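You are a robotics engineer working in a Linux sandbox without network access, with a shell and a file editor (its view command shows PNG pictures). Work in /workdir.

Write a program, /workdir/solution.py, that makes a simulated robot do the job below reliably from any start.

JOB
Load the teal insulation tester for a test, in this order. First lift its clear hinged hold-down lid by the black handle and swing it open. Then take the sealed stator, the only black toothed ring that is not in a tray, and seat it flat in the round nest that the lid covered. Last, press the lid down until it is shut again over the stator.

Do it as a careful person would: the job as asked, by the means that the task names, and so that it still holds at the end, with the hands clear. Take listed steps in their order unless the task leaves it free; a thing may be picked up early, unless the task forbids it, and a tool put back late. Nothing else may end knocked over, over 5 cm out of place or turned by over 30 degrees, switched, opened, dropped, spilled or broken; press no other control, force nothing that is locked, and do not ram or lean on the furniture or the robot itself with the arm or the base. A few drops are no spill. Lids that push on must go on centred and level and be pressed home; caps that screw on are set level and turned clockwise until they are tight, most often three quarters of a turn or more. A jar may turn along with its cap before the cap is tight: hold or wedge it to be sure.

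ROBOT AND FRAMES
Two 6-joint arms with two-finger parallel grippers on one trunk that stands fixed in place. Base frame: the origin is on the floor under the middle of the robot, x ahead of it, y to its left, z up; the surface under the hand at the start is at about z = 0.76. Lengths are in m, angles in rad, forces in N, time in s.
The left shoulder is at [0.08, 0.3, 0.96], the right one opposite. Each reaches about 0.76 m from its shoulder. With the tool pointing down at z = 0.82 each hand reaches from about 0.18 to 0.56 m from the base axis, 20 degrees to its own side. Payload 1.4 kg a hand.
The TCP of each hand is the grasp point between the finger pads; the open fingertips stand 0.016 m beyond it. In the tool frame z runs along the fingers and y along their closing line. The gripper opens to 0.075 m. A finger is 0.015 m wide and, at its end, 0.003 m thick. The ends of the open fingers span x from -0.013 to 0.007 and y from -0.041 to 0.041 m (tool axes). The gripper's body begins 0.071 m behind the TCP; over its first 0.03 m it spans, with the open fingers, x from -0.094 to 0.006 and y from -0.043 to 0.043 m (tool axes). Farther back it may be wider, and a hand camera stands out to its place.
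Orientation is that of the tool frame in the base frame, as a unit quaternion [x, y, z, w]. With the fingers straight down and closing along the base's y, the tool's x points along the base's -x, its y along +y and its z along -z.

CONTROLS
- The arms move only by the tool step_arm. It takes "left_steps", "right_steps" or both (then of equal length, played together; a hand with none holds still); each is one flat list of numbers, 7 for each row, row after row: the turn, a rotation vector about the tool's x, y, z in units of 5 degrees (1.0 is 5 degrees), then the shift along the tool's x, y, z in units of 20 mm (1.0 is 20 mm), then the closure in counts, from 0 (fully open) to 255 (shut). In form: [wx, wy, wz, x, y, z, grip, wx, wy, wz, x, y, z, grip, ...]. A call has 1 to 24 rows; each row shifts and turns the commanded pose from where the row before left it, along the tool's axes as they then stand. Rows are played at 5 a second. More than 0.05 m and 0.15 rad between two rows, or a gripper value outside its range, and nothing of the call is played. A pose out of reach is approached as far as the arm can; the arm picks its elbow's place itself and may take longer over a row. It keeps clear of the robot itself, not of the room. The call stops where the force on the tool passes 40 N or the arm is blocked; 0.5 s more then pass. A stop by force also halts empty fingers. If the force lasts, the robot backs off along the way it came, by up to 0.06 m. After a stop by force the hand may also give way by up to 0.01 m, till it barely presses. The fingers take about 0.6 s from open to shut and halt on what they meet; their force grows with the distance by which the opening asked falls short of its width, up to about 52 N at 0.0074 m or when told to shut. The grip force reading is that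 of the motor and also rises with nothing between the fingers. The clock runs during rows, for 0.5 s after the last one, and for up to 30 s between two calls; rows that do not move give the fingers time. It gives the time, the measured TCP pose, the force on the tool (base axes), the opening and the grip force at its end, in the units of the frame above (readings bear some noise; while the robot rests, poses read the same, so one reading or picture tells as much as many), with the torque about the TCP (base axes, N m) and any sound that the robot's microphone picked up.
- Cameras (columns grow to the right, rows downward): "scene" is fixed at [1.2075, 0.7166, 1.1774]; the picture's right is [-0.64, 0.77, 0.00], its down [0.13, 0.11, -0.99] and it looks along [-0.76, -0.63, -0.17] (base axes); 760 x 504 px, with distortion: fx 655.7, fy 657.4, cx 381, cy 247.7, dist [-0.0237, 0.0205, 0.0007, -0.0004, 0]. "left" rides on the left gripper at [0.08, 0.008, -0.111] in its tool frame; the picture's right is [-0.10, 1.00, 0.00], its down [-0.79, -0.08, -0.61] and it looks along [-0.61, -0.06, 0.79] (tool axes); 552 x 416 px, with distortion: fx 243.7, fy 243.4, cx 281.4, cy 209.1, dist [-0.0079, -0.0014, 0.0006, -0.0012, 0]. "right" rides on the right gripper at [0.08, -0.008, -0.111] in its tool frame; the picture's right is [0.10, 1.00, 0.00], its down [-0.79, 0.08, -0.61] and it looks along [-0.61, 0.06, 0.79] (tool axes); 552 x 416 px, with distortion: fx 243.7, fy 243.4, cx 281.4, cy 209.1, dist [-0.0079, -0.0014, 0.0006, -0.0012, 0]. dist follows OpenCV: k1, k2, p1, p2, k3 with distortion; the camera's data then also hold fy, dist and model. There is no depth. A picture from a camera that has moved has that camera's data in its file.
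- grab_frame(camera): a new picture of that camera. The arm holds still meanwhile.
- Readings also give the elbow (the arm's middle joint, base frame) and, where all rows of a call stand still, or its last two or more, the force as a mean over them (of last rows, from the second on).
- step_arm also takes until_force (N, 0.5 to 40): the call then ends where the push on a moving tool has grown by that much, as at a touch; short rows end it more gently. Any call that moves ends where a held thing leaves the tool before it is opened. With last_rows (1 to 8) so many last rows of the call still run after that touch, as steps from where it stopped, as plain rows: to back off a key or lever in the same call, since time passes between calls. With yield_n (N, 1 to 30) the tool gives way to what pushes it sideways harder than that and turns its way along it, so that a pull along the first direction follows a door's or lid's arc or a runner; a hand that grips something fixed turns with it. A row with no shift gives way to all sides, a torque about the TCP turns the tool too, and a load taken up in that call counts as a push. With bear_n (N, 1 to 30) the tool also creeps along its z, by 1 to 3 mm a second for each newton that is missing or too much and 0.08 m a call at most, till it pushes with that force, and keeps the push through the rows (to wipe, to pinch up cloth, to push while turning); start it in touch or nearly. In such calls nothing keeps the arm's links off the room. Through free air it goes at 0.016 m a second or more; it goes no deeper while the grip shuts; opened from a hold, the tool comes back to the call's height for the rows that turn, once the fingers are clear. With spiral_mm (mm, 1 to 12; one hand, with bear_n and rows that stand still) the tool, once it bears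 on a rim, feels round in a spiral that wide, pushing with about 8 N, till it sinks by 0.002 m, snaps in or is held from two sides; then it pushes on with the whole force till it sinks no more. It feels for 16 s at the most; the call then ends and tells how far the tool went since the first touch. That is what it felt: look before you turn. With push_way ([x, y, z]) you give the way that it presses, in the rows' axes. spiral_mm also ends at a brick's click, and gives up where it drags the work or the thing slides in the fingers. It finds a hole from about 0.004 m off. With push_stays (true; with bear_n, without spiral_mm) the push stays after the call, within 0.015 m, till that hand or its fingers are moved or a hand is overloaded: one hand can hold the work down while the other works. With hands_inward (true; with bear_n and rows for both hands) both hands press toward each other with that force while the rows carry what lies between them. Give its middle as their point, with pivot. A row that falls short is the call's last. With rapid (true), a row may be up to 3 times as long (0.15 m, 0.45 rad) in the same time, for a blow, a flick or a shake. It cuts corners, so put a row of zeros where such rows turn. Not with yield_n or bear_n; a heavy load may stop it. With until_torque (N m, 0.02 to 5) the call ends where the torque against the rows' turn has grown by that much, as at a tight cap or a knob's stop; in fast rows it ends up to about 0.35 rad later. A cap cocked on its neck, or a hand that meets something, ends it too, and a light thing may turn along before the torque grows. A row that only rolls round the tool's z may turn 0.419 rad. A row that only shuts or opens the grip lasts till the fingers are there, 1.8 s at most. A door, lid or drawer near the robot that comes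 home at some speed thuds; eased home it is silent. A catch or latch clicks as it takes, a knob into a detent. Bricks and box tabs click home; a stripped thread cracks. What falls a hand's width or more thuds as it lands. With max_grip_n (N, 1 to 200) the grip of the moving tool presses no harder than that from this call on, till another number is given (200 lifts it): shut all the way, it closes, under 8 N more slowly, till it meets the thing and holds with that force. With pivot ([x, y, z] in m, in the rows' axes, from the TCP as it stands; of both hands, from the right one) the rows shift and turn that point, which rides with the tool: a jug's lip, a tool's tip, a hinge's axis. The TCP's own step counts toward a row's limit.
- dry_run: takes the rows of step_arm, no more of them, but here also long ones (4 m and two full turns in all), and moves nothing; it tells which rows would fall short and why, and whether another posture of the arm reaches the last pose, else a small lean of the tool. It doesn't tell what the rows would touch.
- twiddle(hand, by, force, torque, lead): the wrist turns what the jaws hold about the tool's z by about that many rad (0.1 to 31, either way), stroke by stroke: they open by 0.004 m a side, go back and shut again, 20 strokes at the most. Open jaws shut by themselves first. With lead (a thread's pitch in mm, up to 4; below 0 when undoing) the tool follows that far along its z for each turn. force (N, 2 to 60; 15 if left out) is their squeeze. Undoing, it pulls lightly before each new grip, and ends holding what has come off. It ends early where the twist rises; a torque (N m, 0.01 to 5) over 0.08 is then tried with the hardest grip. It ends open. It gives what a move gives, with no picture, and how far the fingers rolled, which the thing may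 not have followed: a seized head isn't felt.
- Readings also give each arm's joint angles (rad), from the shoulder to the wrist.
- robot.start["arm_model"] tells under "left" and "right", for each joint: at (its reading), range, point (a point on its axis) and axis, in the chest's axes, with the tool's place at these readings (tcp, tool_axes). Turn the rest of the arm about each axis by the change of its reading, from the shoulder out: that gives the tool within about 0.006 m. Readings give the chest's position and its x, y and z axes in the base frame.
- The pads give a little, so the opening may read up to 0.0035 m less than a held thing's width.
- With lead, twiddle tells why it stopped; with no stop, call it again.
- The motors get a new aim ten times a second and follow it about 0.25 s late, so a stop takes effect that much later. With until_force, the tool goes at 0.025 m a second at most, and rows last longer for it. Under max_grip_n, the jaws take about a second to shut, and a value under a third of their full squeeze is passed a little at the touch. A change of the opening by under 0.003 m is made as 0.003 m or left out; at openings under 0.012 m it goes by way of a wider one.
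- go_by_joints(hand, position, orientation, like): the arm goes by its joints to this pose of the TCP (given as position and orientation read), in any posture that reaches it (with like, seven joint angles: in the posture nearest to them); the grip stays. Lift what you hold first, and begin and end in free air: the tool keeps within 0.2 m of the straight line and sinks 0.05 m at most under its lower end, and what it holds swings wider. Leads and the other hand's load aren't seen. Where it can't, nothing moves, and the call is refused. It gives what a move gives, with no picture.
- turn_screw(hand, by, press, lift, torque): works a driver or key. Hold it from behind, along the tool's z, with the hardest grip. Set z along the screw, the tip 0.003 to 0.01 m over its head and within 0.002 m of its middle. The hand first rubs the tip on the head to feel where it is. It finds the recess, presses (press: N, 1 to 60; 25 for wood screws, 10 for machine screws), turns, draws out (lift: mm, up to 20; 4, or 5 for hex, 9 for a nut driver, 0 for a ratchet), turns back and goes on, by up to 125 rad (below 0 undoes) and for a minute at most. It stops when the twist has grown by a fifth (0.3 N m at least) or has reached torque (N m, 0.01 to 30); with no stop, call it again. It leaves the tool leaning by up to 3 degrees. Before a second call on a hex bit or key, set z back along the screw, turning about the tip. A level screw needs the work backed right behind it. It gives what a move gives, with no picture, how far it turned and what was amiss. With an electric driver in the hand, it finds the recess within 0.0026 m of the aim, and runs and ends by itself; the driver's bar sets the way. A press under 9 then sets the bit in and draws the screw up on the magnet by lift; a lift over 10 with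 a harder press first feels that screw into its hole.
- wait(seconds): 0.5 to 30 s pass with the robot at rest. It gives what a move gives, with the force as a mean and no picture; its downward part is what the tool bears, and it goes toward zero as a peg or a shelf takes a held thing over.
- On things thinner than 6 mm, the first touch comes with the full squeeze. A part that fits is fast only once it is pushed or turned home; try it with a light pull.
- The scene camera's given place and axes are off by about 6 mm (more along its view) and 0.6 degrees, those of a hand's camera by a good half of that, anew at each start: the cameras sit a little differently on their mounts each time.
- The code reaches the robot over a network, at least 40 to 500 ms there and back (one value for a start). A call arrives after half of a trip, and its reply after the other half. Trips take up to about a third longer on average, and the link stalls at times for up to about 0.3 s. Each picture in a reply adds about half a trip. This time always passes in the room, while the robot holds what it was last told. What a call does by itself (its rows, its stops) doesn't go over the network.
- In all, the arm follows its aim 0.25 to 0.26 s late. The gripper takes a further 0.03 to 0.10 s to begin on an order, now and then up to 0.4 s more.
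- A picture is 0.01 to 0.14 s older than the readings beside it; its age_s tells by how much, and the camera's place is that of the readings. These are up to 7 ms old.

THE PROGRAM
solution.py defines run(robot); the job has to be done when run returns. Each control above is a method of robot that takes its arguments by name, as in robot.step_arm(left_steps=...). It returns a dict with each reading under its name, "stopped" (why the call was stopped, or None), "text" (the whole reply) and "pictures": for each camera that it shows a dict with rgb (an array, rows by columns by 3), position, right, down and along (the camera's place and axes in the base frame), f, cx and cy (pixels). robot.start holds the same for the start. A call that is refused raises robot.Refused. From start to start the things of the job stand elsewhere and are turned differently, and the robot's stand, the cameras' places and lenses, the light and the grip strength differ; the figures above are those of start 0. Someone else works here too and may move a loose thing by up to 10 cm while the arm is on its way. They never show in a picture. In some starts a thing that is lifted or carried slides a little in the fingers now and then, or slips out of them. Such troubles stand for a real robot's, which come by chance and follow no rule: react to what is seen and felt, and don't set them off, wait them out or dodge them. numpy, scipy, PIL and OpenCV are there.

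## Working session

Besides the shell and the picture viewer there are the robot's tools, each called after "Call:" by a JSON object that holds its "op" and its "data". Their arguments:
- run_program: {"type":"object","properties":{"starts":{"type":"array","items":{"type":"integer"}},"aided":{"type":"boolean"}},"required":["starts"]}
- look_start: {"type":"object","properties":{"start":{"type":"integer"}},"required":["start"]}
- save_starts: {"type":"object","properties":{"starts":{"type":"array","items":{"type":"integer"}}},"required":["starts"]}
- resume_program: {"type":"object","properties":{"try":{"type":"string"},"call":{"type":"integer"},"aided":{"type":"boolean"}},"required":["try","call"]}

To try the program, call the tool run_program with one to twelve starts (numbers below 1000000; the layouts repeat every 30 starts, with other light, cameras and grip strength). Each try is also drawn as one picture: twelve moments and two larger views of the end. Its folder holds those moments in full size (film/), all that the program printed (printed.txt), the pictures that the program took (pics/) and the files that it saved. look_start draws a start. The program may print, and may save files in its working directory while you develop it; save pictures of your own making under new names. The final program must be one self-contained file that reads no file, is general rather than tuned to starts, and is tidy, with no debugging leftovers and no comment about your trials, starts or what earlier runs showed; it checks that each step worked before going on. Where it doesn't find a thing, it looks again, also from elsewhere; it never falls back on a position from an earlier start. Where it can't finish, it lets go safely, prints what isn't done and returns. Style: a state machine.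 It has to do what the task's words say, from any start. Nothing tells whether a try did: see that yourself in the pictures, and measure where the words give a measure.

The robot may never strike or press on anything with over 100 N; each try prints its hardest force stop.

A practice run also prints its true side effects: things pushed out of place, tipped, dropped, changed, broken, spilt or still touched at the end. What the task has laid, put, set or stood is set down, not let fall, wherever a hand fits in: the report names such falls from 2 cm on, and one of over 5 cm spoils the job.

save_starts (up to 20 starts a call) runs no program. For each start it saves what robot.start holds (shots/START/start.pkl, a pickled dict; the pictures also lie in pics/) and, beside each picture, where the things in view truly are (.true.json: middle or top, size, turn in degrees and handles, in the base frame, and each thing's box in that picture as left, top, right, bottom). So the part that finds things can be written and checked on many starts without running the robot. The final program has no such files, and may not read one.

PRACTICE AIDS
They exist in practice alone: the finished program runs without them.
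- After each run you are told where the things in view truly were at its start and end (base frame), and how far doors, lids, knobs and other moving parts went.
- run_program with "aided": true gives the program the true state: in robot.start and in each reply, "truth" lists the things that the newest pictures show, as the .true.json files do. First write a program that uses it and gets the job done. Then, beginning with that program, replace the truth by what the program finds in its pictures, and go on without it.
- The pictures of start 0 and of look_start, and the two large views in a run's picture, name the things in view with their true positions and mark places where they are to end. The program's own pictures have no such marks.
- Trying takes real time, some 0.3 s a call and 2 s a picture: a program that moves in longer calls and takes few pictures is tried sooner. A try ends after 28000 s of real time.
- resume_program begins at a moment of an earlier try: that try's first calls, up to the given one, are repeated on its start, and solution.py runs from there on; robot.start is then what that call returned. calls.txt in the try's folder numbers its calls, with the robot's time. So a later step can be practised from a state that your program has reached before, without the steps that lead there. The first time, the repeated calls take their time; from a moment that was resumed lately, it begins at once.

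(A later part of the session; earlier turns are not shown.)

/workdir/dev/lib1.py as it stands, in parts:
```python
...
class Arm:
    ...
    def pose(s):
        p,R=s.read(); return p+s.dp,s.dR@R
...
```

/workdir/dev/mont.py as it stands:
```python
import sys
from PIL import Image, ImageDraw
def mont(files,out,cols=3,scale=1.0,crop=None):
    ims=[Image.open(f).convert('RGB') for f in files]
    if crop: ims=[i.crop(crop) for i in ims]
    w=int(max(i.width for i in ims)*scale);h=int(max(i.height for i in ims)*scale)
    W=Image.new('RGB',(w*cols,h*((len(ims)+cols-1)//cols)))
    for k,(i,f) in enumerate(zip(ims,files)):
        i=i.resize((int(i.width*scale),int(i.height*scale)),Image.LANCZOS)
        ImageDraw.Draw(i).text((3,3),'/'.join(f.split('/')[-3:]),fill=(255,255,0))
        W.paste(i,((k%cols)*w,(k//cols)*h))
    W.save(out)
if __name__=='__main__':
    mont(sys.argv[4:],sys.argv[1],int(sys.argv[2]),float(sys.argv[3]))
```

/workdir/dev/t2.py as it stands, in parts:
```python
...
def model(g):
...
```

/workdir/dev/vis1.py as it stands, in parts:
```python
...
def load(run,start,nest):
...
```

View /workdir/pics/z.png

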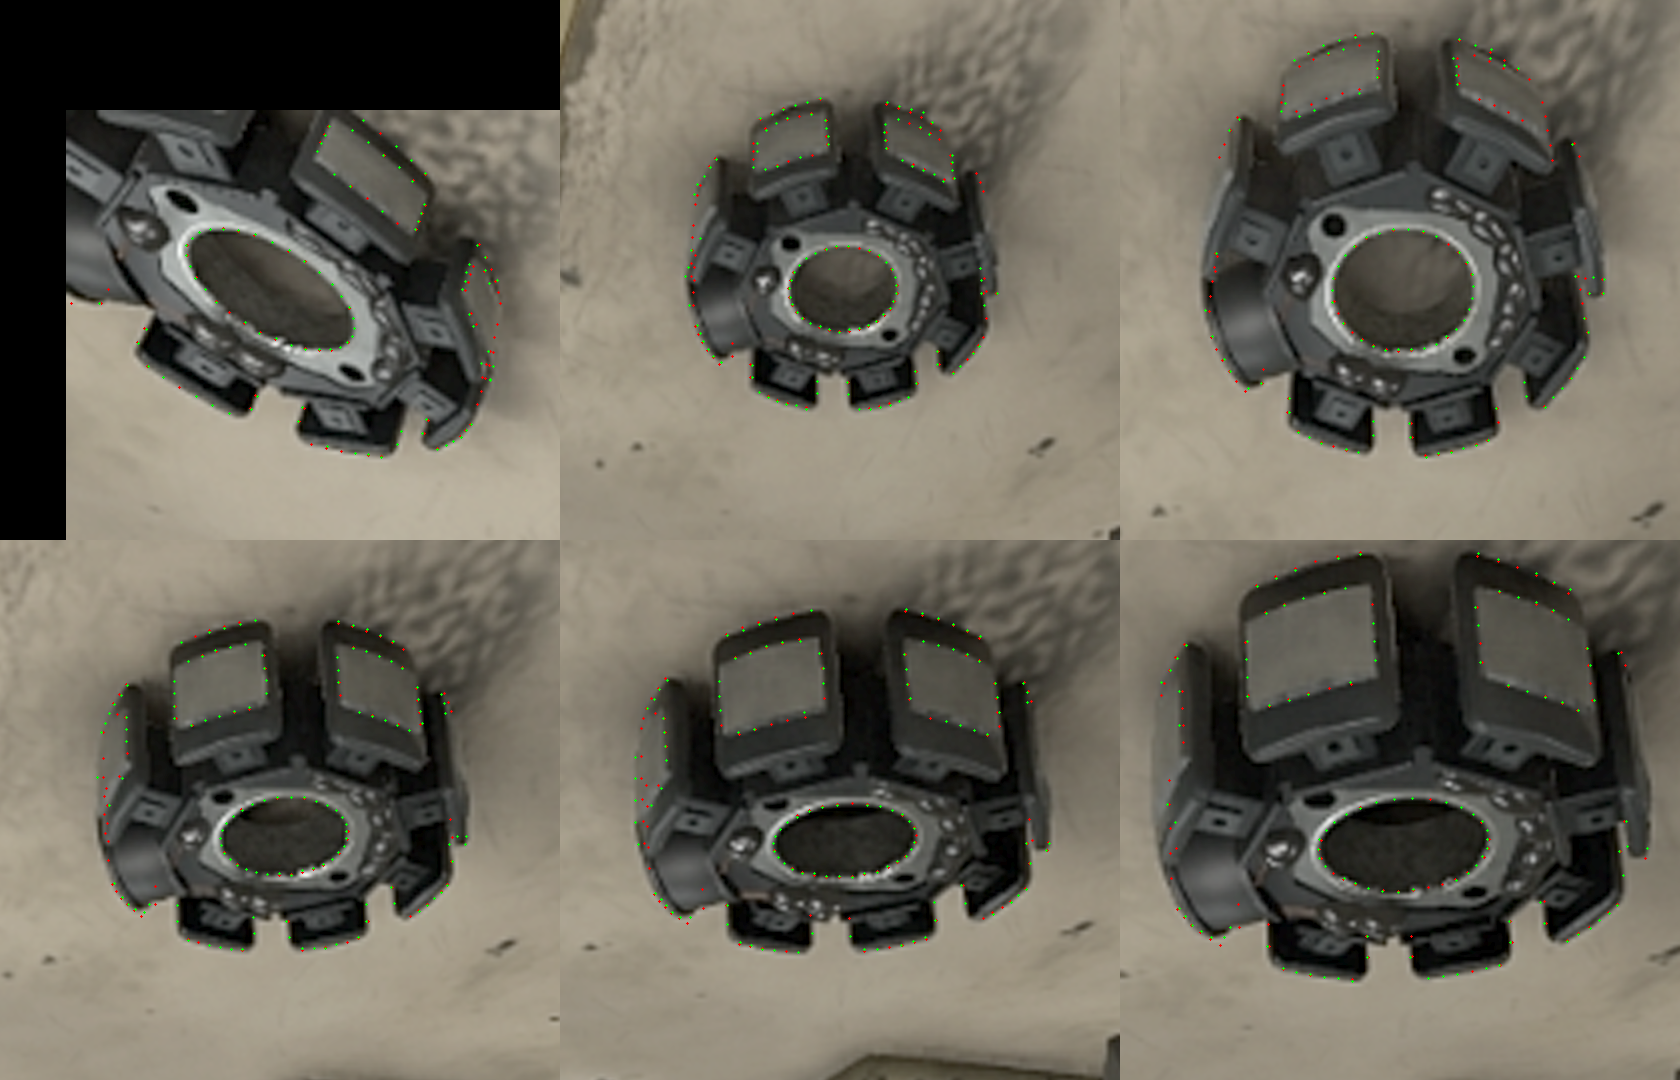

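```bash
cd /workdir/dev; python3 - <<'E'
import json,glob,numpy as np
for s in (0,17,19,8):
    T={}
    for f in glob.glob(f'../shots/{s}/pics/*.true.json'):
        for t in json.load(open(f))['things']: T[t['name']]=t
    n=np.array(T['tester nest']['top'])
    print(s,n)
    for k,t in T.items():
        c=t.get('centre') or t.get('top')
        if s==17 or 'stator' in k or 'tray' in k: print('   ',k,(np.array(c)-n*[1,1,0]).round(3),t.get('size'))
E
python3 -c "
from mont import mont
f=['../runs/007_start17/pics/%s.png'%x for x in ('007_left','010_left','031_left','033_left','056_left','060_left','003_right','028_right','055_right')]
mont(f,'../pics/m.png',3,1.0)
"
```

```text
0 [0.545 0.065 0.812]
    sealed stator [-0.196 -0.088  0.773] [0.08, 0.08, 0.026]
17 [0.595 0.015 0.812]
    tester lid [-0.003  0.     0.847] None
    sealed stator [-0.219 -0.185  0.773] [0.08, 0.08, 0.026]
    tester nest [0.    0.    0.812] [0.088, 0.088]
    rubber stamp [-0.235  0.325  0.799] [0.062, 0.03, 0.078]
    pad of batch slips [-0.22   0.175  0.764] [0.128, 0.09, 0.009]
    ink pad [-0.06   0.3    0.768] [0.11, 0.144, 0.016]
    marker pen [-0.075  0.17   0.769] [0.135, 0.02, 0.018]
    rag [-0.215 -0.487  0.769] None
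    grooved block [-0.235 -0.523  0.765] [0.022, 0.025, 0.01]
    test button [-0.035 -0.145  0.814] None
    drip pan [-0.018 -0.455  0.768] [0.235, 0.2, 0.016]
    nozzle cap [-0.025 -0.515  0.784] [0.014, 0.014, 0.04]
    tester power switch [ 0.013 -0.095  0.822] None
    contact pad [0.    0.    0.837] None
    sealant tube [-0.167 -0.65   0.77 ] [0.025, 0.038, 0.171]
    insulation tester cord [0.138 0.205 0.769] None
19 [0.495 0.115 0.812]
    sealed stator [-0.237 -0.039  0.773] [0.08, 0.08, 0.026]
8 [0.495 0.015 0.812]
    sealed stator [-0.241 -0.245  0.773] [0.08, 0.08, 0.026]
```

View /workdir/pics/m.png

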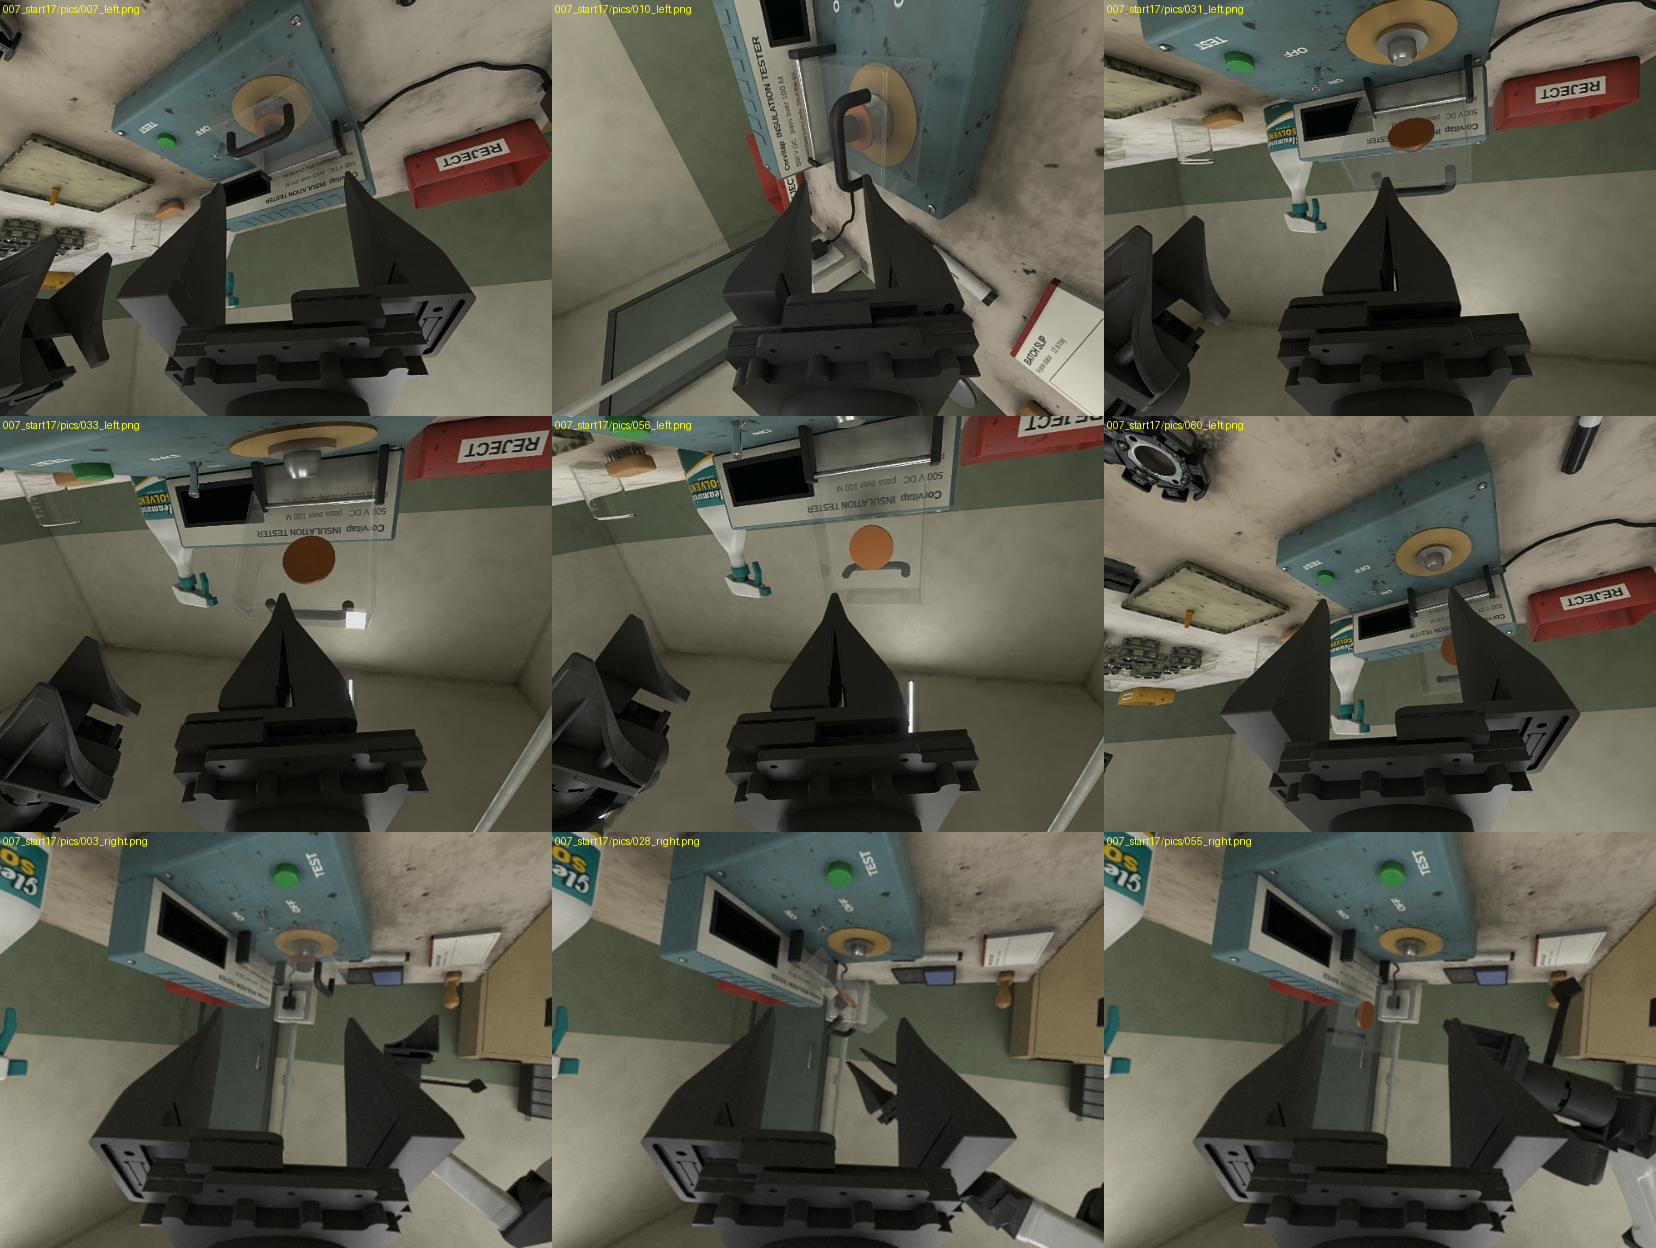

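```bash
cd /workdir/dev; cat > p_base.py <<'E'
"""Load the insulation tester: open its lid, seat the stator in the nest, shut the lid.

The joints are soft and their readings are off, so every contact is preceded by a picture
from the hand's own camera. Edge models of the fingers, the tester and the stator are fitted
to these pictures; the arms are then steered in a closed loop on the corrected readings.

Places are in metres and angles in degrees. The work frame has its origin on the floor
under the nest, x towards the back of the tester, y to the left and z up.
"""
from collections import Counter, namedtuple
from enum import Enum, auto

import cv2
import numpy as np
from scipy.spatial.transform import Rotation

X, Y, Z = np.eye(3)

# The tester.
TABLE, DECK, SEAT = 0.76, 0.81, 0.812
CASE = ((-0.085, -0.19, 0.764), (0.155, 0.08, DECK))
HOUSING = ((0.095, -0.19, DECK), (0.155, 0.08, 0.895))
EDGE_RADIUS = 0.005
NEST_RADIUS = 0.0478
PIN_TOP = 0.831
BUTTON, BUTTON_RADIUS = np.array([-0.035, -0.145, 0.818]), 0.0115

# The lid. Its points are given by their distance along it from the hinge and over it.
HINGE = np.array([0.072, 0.0, 0.85])
HANDLE, HANDLE_RADIUS, HANDLE_POST = (0.107, 0.032), 0.0055, 0.036
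PAD, PAD_RADIUS = (0.072, -0.016), 0.022
LID_STOP = 95

# The stator, with the origin in the middle of its underside.
STATOR_HEIGHT, TOOTH_PITCH = 0.026, 45
SHOE_INNER, SHOE_OUTER, SHOE_ANGLE = 0.0367, 0.039, 15.5
STEEL_RADIUS, STEEL_ANGLE, STEEL_LOW, STEEL_HIGH = 0.040, 12.8, 0.006, 0.020
BORE_RADIUS = 0.014

# The gripper.
FULL_OPENING = 0.075
CAMERA_PLACE, CAMERA_PITCH, CAMERA_YAW = (0.0804, 0.008, -0.1113), 37.74, 5.6


# ---------------------------------------------------------------- geometry

def unit(v):
    return v / (np.linalg.norm(v, axis=-1, keepdims=True) + 1e-12)


def rotation(vector):
    return Rotation.from_rotvec(vector).as_matrix()


def rotation_vector(matrix):
    return Rotation.from_matrix(matrix).as_rotvec()


def turn(axis, degrees):
    return rotation(np.radians(degrees) * axis)


def bearing(v):
    return np.degrees(np.arctan2(v[1], v[0]))


def leaning(azimuth, tilt):
    """Tool axes with the fingers tilted from straight down towards an azimuth, closing level."""
    return turn(Z, azimuth) @ turn(Y, 180 - tilt)


class Pose:
    """A place p with axes R."""

    def __init__(self, p=(0, 0, 0), R=np.eye(3)):
        self.p, self.R = np.array(p, float), np.array(R, float)

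    def __matmul__(self, other):
        return Pose(self.carry(other.p), self.R @ other.R)

    def inverse(self):
        return Pose(-self.R.T @ self.p, self.R.T)

    def carry(self, points):
        return np.asarray(points) @ self.R.T + self.p

    def shifted(self, shift):
        return Pose(self.p + shift, self.R)

    def advanced(self, distance):
        return self.shifted(distance * self.R[:, 2])

    @property
    def tilt(self):
        return np.degrees(np.arccos(np.clip(self.R[2, 2], -1, 1)))


def lid_point(angle, along, over, y=0.0):
    along, over, y = np.broadcast_arrays(along, over, y)
    return HINGE + np.stack([-along, y, over], -1) @ turn(Y, angle).T


class Chain:
    """The kinematics of one arm, to tell how comfortably it reaches a pose."""

    def __init__(self, model, chest):
        joints = [i for i, axis in enumerate(model["axis"]) if any(axis)]
        self.axes = unit(np.array(model["axis"], float)[joints]) @ chest.R.T
        self.points = chest.carry(np.array(model["point"])[joints])
        self.low, self.high = (np.array(model["range"])[joints] - np.array(model["at"])[joints, None]).T
        self.tool = chest @ Pose(model["tcp"], Rotation.from_matrix(np.transpose(model["tool_axes"])).as_matrix())
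        self.shoulder = self.points[0]

    def forward(self, angles):
        link, points, axes = Pose(), [], []
        for point, axis, R in zip(self.points, self.axes, rotation(self.axes * angles[:, None])):
            points.append(link.carry(point))
            axes.append(link.R @ axis)
            link = link @ Pose(point - R @ point, R)
        return link @ self.tool, np.array(points), np.array(axes)

    def slack(self, goal):
        """Radians left to the nearest joint limit or to a stretched elbow; negative if out of reach."""
        angles = np.zeros(len(self.axes))
        for _ in range(30):
            tool, points, axes = self.forward(angles)
            error = np.r_[goal.p - tool.p, 0.2 * rotation_vector(goal.R @ tool.R.T)]
            if np.linalg.norm(error) < 5e-4:
                bend = np.arccos(unit(points[2] - points[1]) @ unit(points[3] - points[2]))
                return min(np.min(angles - self.low), np.min(self.high - angles), bend - 0.25)
            J = np.c_[np.cross(axes, tool.p - points), 0.2 * axes].T
            step = np.linalg.solve(J.T @ J + 2e-4 * np.eye(len(angles)), J.T @ error)
            angles = np.clip(angles + step / max(1, np.abs(step).max() / 0.5), self.low, self.high)
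        return -1.0
E
cat > t6.py <<'E'
from p_base import *
import pickle,time
S=pickle.load(open('../shots/0/start.pkl','rb'))
chest=Pose(S['chest position'],np.transpose(S['chest axes']))
C={h:Chain(S['arm_model'][h],chest) for h in ('left','right')}
if __name__=='__main__':
  for nx,ny in [(.495,.115),(.495,.015),(.545,.065),(.595,.115),(.595,.015)]:
    for roll,beta in ((-90,0),(-90,-25),(90,25),(90,35)):
        out=[]
        for phi in (0,30,50,60,70,80,95):
            for t in range(0,91,2):
                R=leaning(0,t)@turn(Z,roll)@turn(Y,beta)
                g=Pose(lid_point(phi,*HANDLE)+[nx,ny,0],R)
                lead=Pose(g.p+[0.022,0,0.038],turn(Y,-7)@R)
                s=min(C['left'].slack(g),C['left'].slack(lead))
                if s>0.1: break
            out.append((phi,t))
        print(nx,ny,roll,beta,R[:,2].round(2),out)
E
time python3 t6.py
```

```text
0.495 0.115 -90 0 [ 0.41  0.   -0.91] [(0, 0), (30, 0), (50, 8), (60, 12), (70, 16), (80, 20), (95, 24)]
0.495 0.115 -90 -25 [ 0.75  0.42 -0.51] [(0, 78), (30, 74), (50, 70), (60, 66), (70, 64), (80, 62), (95, 56)]
0.495 0.115 90 25 [ 0.69  0.42 -0.58] [(0, 10), (30, 22), (50, 30), (60, 36), (70, 40), (80, 44), (95, 50)]
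0.495 0.115 90 35 [ 0.72  0.57 -0.38] [(0, 20), (30, 32), (50, 42), (60, 46), (70, 52), (80, 56), (95, 62)]
0.495 0.015 -90 0 [ 0.67  0.   -0.74] [(0, 66), (30, 62), (50, 58), (60, 54), (70, 52), (80, 48), (95, 42)]
0.495 0.015 -90 -25 [ 0.87  0.42 -0.25] [(0, 90), (30, 84), (50, 80), (60, 80), (70, 78), (80, 76), (95, 74)]
0.495 0.015 90 25 [ 0.87  0.42 -0.25] [(0, 36), (30, 48), (50, 56), (60, 60), (70, 64), (80, 68), (95, 74)]
0.495 0.015 90 35 [0.82 0.57 0.  ] [(0, 62), (30, 72), (50, 76), (60, 82), (70, 86), (80, 90), (95, 90)]
0.545 0.065 -90 0 [ 0.64  0.   -0.77] [(0, 46), (30, 34), (50, 22), (60, 26), (70, 30), (80, 34), (95, 40)]
0.545 0.065 -90 -25 [ 0.8   0.42 -0.43] [(0, 78), (30, 74), (50, 72), (60, 70), (70, 68), (80, 66), (95, 62)]
0.545 0.065 90 25 [ 0.89  0.42 -0.19] [(0, 30), (30, 44), (50, 52), (60, 58), (70, 62), (80, 68), (95, 78)]
0.545 0.065 90 35 [0.82 0.57 0.  ] [(0, 48), (30, 58), (50, 66), (60, 72), (70, 78), (80, 90), (95, 90)]
0.595 0.115 -90 0 [ 0.74  0.   -0.67] [(0, 6), (30, 18), (50, 28), (60, 32), (70, 36), (80, 40), (95, 48)]
0.595 0.115 -90 -25 [ 0.75  0.42 -0.51] [(0, 64), (30, 60), (50, 54), (60, 50), (70, 46), (80, 50), (95, 56)]
0.595 0.115 90 25 [0.91 0.42 0.  ] [(0, 32), (30, 44), (50, 54), (60, 58), (70, 66), (80, 72), (95, 90)]
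0.595 0.115 90 35 [0.82 0.57 0.  ] [(0, 44), (30, 56), (50, 68), (60, 74), (70, 84), (80, 90), (95, 90)]
0.595 0.015 -90 0 [ 0.85  0.   -0.53] [(0, 52), (30, 46), (50, 40), (60, 42), (70, 46), (80, 50), (95, 58)]
0.595 0.015 -90 -25 [ 0.87  0.42 -0.25] [(0, 78), (30, 76), (50, 72), (60, 72), (70, 70), (80, 68), (95, 74)]
0.595 0.015 90 25 [0.91 0.42 0.  ] [(0, 58), (30, 68), (50, 82), (60, 90), (70, 90), (80, 90), (95, 90)]
0.595 0.015 90 35 [0.82 0.57 0.  ] [(0, 78), (30, 90), (50, 90), (60, 90), (70, 90), (80, 90), (95, 90)]
real	0m35.300s
user	0m34.986s
sys	0m0.066s
```

```bash
cd /workdir/dev; sed -i 's/((-90,0),(-90,-25),(90,25),(90,35))/((90,0),(-90,25),(-90,15),(90,-25),(90,-35))/; s/range(0,91,2)/range(10,91,2)/' t6.py; time python3 t6.py
```

```text
0.495 0.115 90 0 [ 0.53  0.   -0.85] [(0, 10), (30, 10), (50, 14), (60, 20), (70, 24), (80, 28), (95, 32)]
0.495 0.115 -90 25 [ 0.31 -0.42 -0.85] [(0, 10), (30, 10), (50, 10), (60, 10), (70, 10), (80, 14), (95, 20)]
0.495 0.115 -90 15 [ 0.36 -0.26 -0.9 ] [(0, 10), (30, 10), (50, 10), (60, 10), (70, 12), (80, 16), (95, 22)]
0.495 0.115 90 -25 [ 0.37 -0.42 -0.83] [(0, 10), (30, 10), (50, 10), (60, 10), (70, 14), (80, 18), (95, 24)]
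0.495 0.115 90 -35 [ 0.31 -0.57 -0.76] [(0, 10), (30, 10), (50, 10), (60, 10), (70, 12), (80, 16), (95, 22)]
0.495 0.015 90 0 [ 0.72  0.   -0.69] [(0, 10), (30, 20), (50, 30), (60, 34), (70, 38), (80, 42), (95, 46)]
0.495 0.015 -90 25 [ 0.4  -0.42 -0.81] [(0, 40), (30, 32), (50, 18), (60, 10), (70, 14), (80, 18), (95, 26)]
0.495 0.015 -90 15 [ 0.45 -0.26 -0.85] [(0, 50), (30, 44), (50, 38), (60, 32), (70, 24), (80, 22), (95, 28)]
0.495 0.015 90 -25 [ 0.48 -0.42 -0.77] [(0, 10), (30, 10), (50, 14), (60, 18), (70, 22), (80, 26), (95, 32)]
0.495 0.015 90 -35 [ 0.38 -0.57 -0.72] [(0, 10), (30, 10), (50, 10), (60, 14), (70, 18), (80, 22), (95, 28)]
0.545 0.065 90 0 [ 0.77  0.   -0.64] [(0, 10), (30, 22), (50, 32), (60, 36), (70, 40), (80, 44), (95, 50)]
0.545 0.065 -90 25 [ 0.53 -0.42 -0.73] [(0, 10), (30, 10), (50, 12), (60, 18), (70, 24), (80, 28), (95, 36)]
0.545 0.065 -90 15 [ 0.57 -0.26 -0.78] [(0, 10), (30, 10), (50, 16), (60, 20), (70, 26), (80, 30), (95, 36)]
0.545 0.065 90 -25 [ 0.56 -0.42 -0.71] [(0, 10), (30, 10), (50, 20), (60, 24), (70, 28), (80, 32), (95, 38)]
0.545 0.065 90 -35 [ 0.48 -0.57 -0.66] [(0, 10), (30, 10), (50, 16), (60, 20), (70, 26), (80, 30), (95, 36)]
0.595 0.115 90 0 [ 0.83  0.   -0.56] [(0, 14), (30, 26), (50, 36), (60, 40), (70, 44), (80, 48), (95, 56)]
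0.595 0.115 -90 25 [ 0.67 -0.42 -0.61] [(0, 10), (30, 12), (50, 24), (60, 30), (70, 34), (80, 40), (95, 48)]
0.595 0.115 -90 15 [ 0.69 -0.26 -0.67] [(0, 10), (30, 14), (50, 24), (60, 30), (70, 34), (80, 40), (95, 46)]
0.595 0.115 90 -25 [ 0.65 -0.42 -0.63] [(0, 10), (30, 18), (50, 26), (60, 32), (70, 36), (80, 40), (95, 46)]
0.595 0.115 90 -35 [ 0.59 -0.57 -0.57] [(0, 10), (30, 14), (50, 24), (60, 30), (70, 34), (80, 38), (95, 46)]
0.595 0.015 90 0 [ 0.99  0.   -0.1 ] [(0, 30), (30, 40), (50, 50), (60, 54), (70, 60), (80, 66), (95, 84)]
0.595 0.015 -90 25 [ 0.75 -0.42 -0.51] [(0, 10), (30, 18), (50, 30), (60, 34), (70, 40), (80, 46), (95, 56)]
0.595 0.015 -90 15 [ 0.8  -0.26 -0.54] [(0, 24), (30, 22), (50, 32), (60, 36), (70, 42), (80, 48), (95, 56)]
0.595 0.015 90 -25 [ 0.77 -0.42 -0.48] [(0, 14), (30, 26), (50, 36), (60, 40), (70, 44), (80, 50), (95, 58)]
0.595 0.015 90 -35 [ 0.66 -0.57 -0.48] [(0, 10), (30, 22), (50, 32), (60, 36), (70, 42), (80, 46), (95, 54)]
real	0m12.313s
user	0m12.360s
sys	0m0.063s
```

```bash
cd /workdir/dev; cat > t7.py <<'E'
from t6 import *
def grip(side,tilt,az): 
    R=leaning(az,tilt); return Pose(turn(Z,az)@[-0.004,side*0.026,0.024],R)
for h,side in (('left',1),('right',-1)):
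  for nx,ny in [(.495,.115),(.495,.015),(.545,.065),(.595,.115),(.595,.065),(.595,.015)]:
    print(h,nx,ny,[(t,az,round(min(C[h].slack(grip(side,t,-side*az).shifted([nx,ny,z])) for z in (0.80,0.87)),2)) for t in (40,44) for az in (0,10,20,30)])
for h,side in (('left',1),('right',-1)):
  print(h)
  for x in (0.55,0.5,0.45,0.4,0.35,0.3,0.25,0.2):
    row=[]
    for y in np.arange(0.2,-0.41,-0.05):
        n=bearing(np.array([x,y,0])-C[h].shoulder)
        row.append(min(min(C[h].slack(grip(side,42,n+d).shifted([x,y,z])) for z in (0.75,0.82)) for d in (-22,22)))
    print(x,np.round(row,2))
E
time python3 t7.py
```

```text
left 0.495 0.115 [(40, 0, np.float64(1.09)), (40, 10, np.float64(1.08)), (40, 20, np.float64(1.09)), (40, 30, np.float64(1.12)), (44, 0, np.float64(1.01)), (44, 10, np.float64(1.0)), (44, 20, np.float64(1.01)), (44, 30, np.float64(1.04))]
left 0.495 0.015 [(40, 0, np.float64(1.06)), (40, 10, np.float64(1.11)), (40, 20, np.float64(1.12)), (40, 30, np.float64(1.11)), (44, 0, np.float64(1.11)), (44, 10, np.float64(1.2)), (44, 20, np.float64(1.22)), (44, 30, np.float64(1.21))]
left 0.545 0.065 [(40, 0, np.float64(0.99)), (40, 10, np.float64(1.01)), (40, 20, np.float64(1.0)), (40, 30, np.float64(0.97)), (44, 0, np.float64(1.09)), (44, 10, np.float64(1.11)), (44, 20, np.float64(1.11)), (44, 30, np.float64(1.08))]
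left 0.595 0.115 [(40, 0, np.float64(0.82)), (40, 10, np.float64(0.83)), (40, 20, np.float64(0.8)), (40, 30, np.float64(0.74)), (44, 0, np.float64(0.94)), (44, 10, np.float64(0.95)), (44, 20, np.float64(0.92)), (44, 30, np.float64(0.87))]
left 0.595 0.065 [(40, 0, np.float64(0.67)), (40, 10, np.float64(0.69)), (40, 20, np.float64(0.68)), (40, 30, np.float64(0.62)), (44, 0, np.float64(0.8)), (44, 10, np.float64(0.82)), (44, 20, np.float64(0.81)), (44, 30, np.float64(0.76))]
left 0.595 0.015 [(40, 0, np.float64(0.44)), (40, 10, np.float64(0.49)), (40, 20, np.float64(0.49)), (40, 30, np.float64(0.44)), (44, 0, np.float64(0.6)), (44, 10, np.float64(0.64)), (44, 20, np.float64(0.65)), (44, 30, np.float64(0.61))]
right 0.495 0.115 [(40, 0, np.float64(0.31)), (40, 10, np.float64(0.44)), (40, 20, np.float64(0.52)), (40, 30, np.float64(0.54)), (44, 0, np.float64(0.46)), (44, 10, np.float64(0.59)), (44, 20, np.float64(0.67)), (44, 30, np.float64(0.69))]
right 0.495 0.015 [(40, 0, np.float64(0.94)), (40, 10, np.float64(0.99)), (40, 20, np.float64(1.02)), (40, 30, np.float64(1.01)), (44, 0, np.float64(1.03)), (44, 10, np.float64(1.09)), (44, 20, np.float64(1.12)), (44, 30, np.float64(1.12))]
right 0.545 0.065 [(40, 0, np.float64(0.34)), (40, 10, np.float64(0.44)), (40, 20, np.float64(0.48)), (40, 30, np.float64(0.48)), (44, 0, np.float64(0.5)), (44, 10, np.float64(0.6)), (44, 20, np.float64(0.64)), (44, 30, np.float64(0.64))]
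right 0.595 0.115 [(40, 0, -1.0), (40, 10, -1.0), (40, 20, -1.0), (40, 30, -1.0), (44, 0, -1.0), (44, 10, -1.0), (44, 20, -1.0), (44, 30, -1.0)]
right 0.595 0.065 [(40, 0, -1.0), (40, 10, -1.0), (40, 20, -1.0), (40, 30, -1.0), (44, 0, np.float64(-0.14)), (44, 10, np.float64(0.12)), (44, 20, np.float64(0.18)), (44, 30, np.float64(0.15))]
right 0.595 0.015 [(40, 0, np.float64(0.23)), (40, 10, np.float64(0.31)), (40, 20, np.float64(0.33)), (40, 30, np.float64(0.28)), (44, 0, np.float64(0.43)), (44, 10, np.float64(0.5)), (44, 20, np.float64(0.52)), (44, 30, np.float64(0.48))]
left
0.55 [ 1.15  1.15  1.05  0.92  0.74  0.49  0.05 -1.   -1.   -1.   -1.   -1.
 -1.  ]
0.5 [ 0.9   0.97  1.06  1.18  1.03  0.83  0.57  0.12 -1.   -1.   -1.   -1.
 -1.  ]
0.45 [ 0.68  0.75  0.84  0.96  1.1   1.08  0.86  0.56  0.02 -1.   -1.   -1.
 -1.  ]
0.4 [ 0.48  0.55  0.65  0.77  0.91  1.08  1.08  0.82  0.47 -1.   -1.   -1.
 -1.  ]
0.35 [ 0.28  0.36  0.47  0.6   0.75  0.92  1.12  1.02  0.71  0.25 -1.   -1.
 -1.  ]
0.3 [ 0.1   0.19  0.3   0.44  0.6   0.78  0.98  1.17  0.89  0.51 -1.   -1.
 -1.  ]
0.25 [-1.    0.03  0.16  0.31  0.48  0.66  0.86  1.09  1.02  0.68  0.12 -1.
 -1.  ]
0.2 [-1.   -1.    0.04  0.2   0.38  0.57  0.78  1.    1.12  0.79  0.33 -1.
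 -1.  ]
right
0.55 [-1.   -1.    0.04  0.49  0.74  0.92  1.05  1.15  1.15  1.11  1.1   1.11
  1.15]
0.5 [-1.    0.11  0.57  0.83  1.03  1.18  1.06  0.97  0.91  0.87  0.85  0.87
  0.9 ]
0.45 [-0.01  0.55  0.86  1.08  1.11  0.96  0.84  0.75  0.68  0.64  0.63  0.64
  0.68]
0.4 [0.46 0.82 1.08 1.08 0.91 0.77 0.65 0.55 0.48 0.43 0.42 0.43 0.48]
0.35 [0.71 1.01 1.12 0.92 0.75 0.6  0.47 0.36 0.28 0.23 0.21 0.23 0.28]
0.3 [0.88 1.16 0.98 0.78 0.6  0.44 0.31 0.19 0.1  0.04 0.02 0.04 0.1 ]
0.25 [ 1.02  1.09  0.87  0.67  0.48  0.31  0.16  0.03 -1.   -1.   -1.   -1.
 -1.  ]
0.2 [ 1.11  1.    0.78  0.57  0.38  0.2   0.04 -1.   -1.   -1.   -1.   -1.
 -1.  ]
real	0m1.767s
user	0m1.895s
sys	0m0.060s
```

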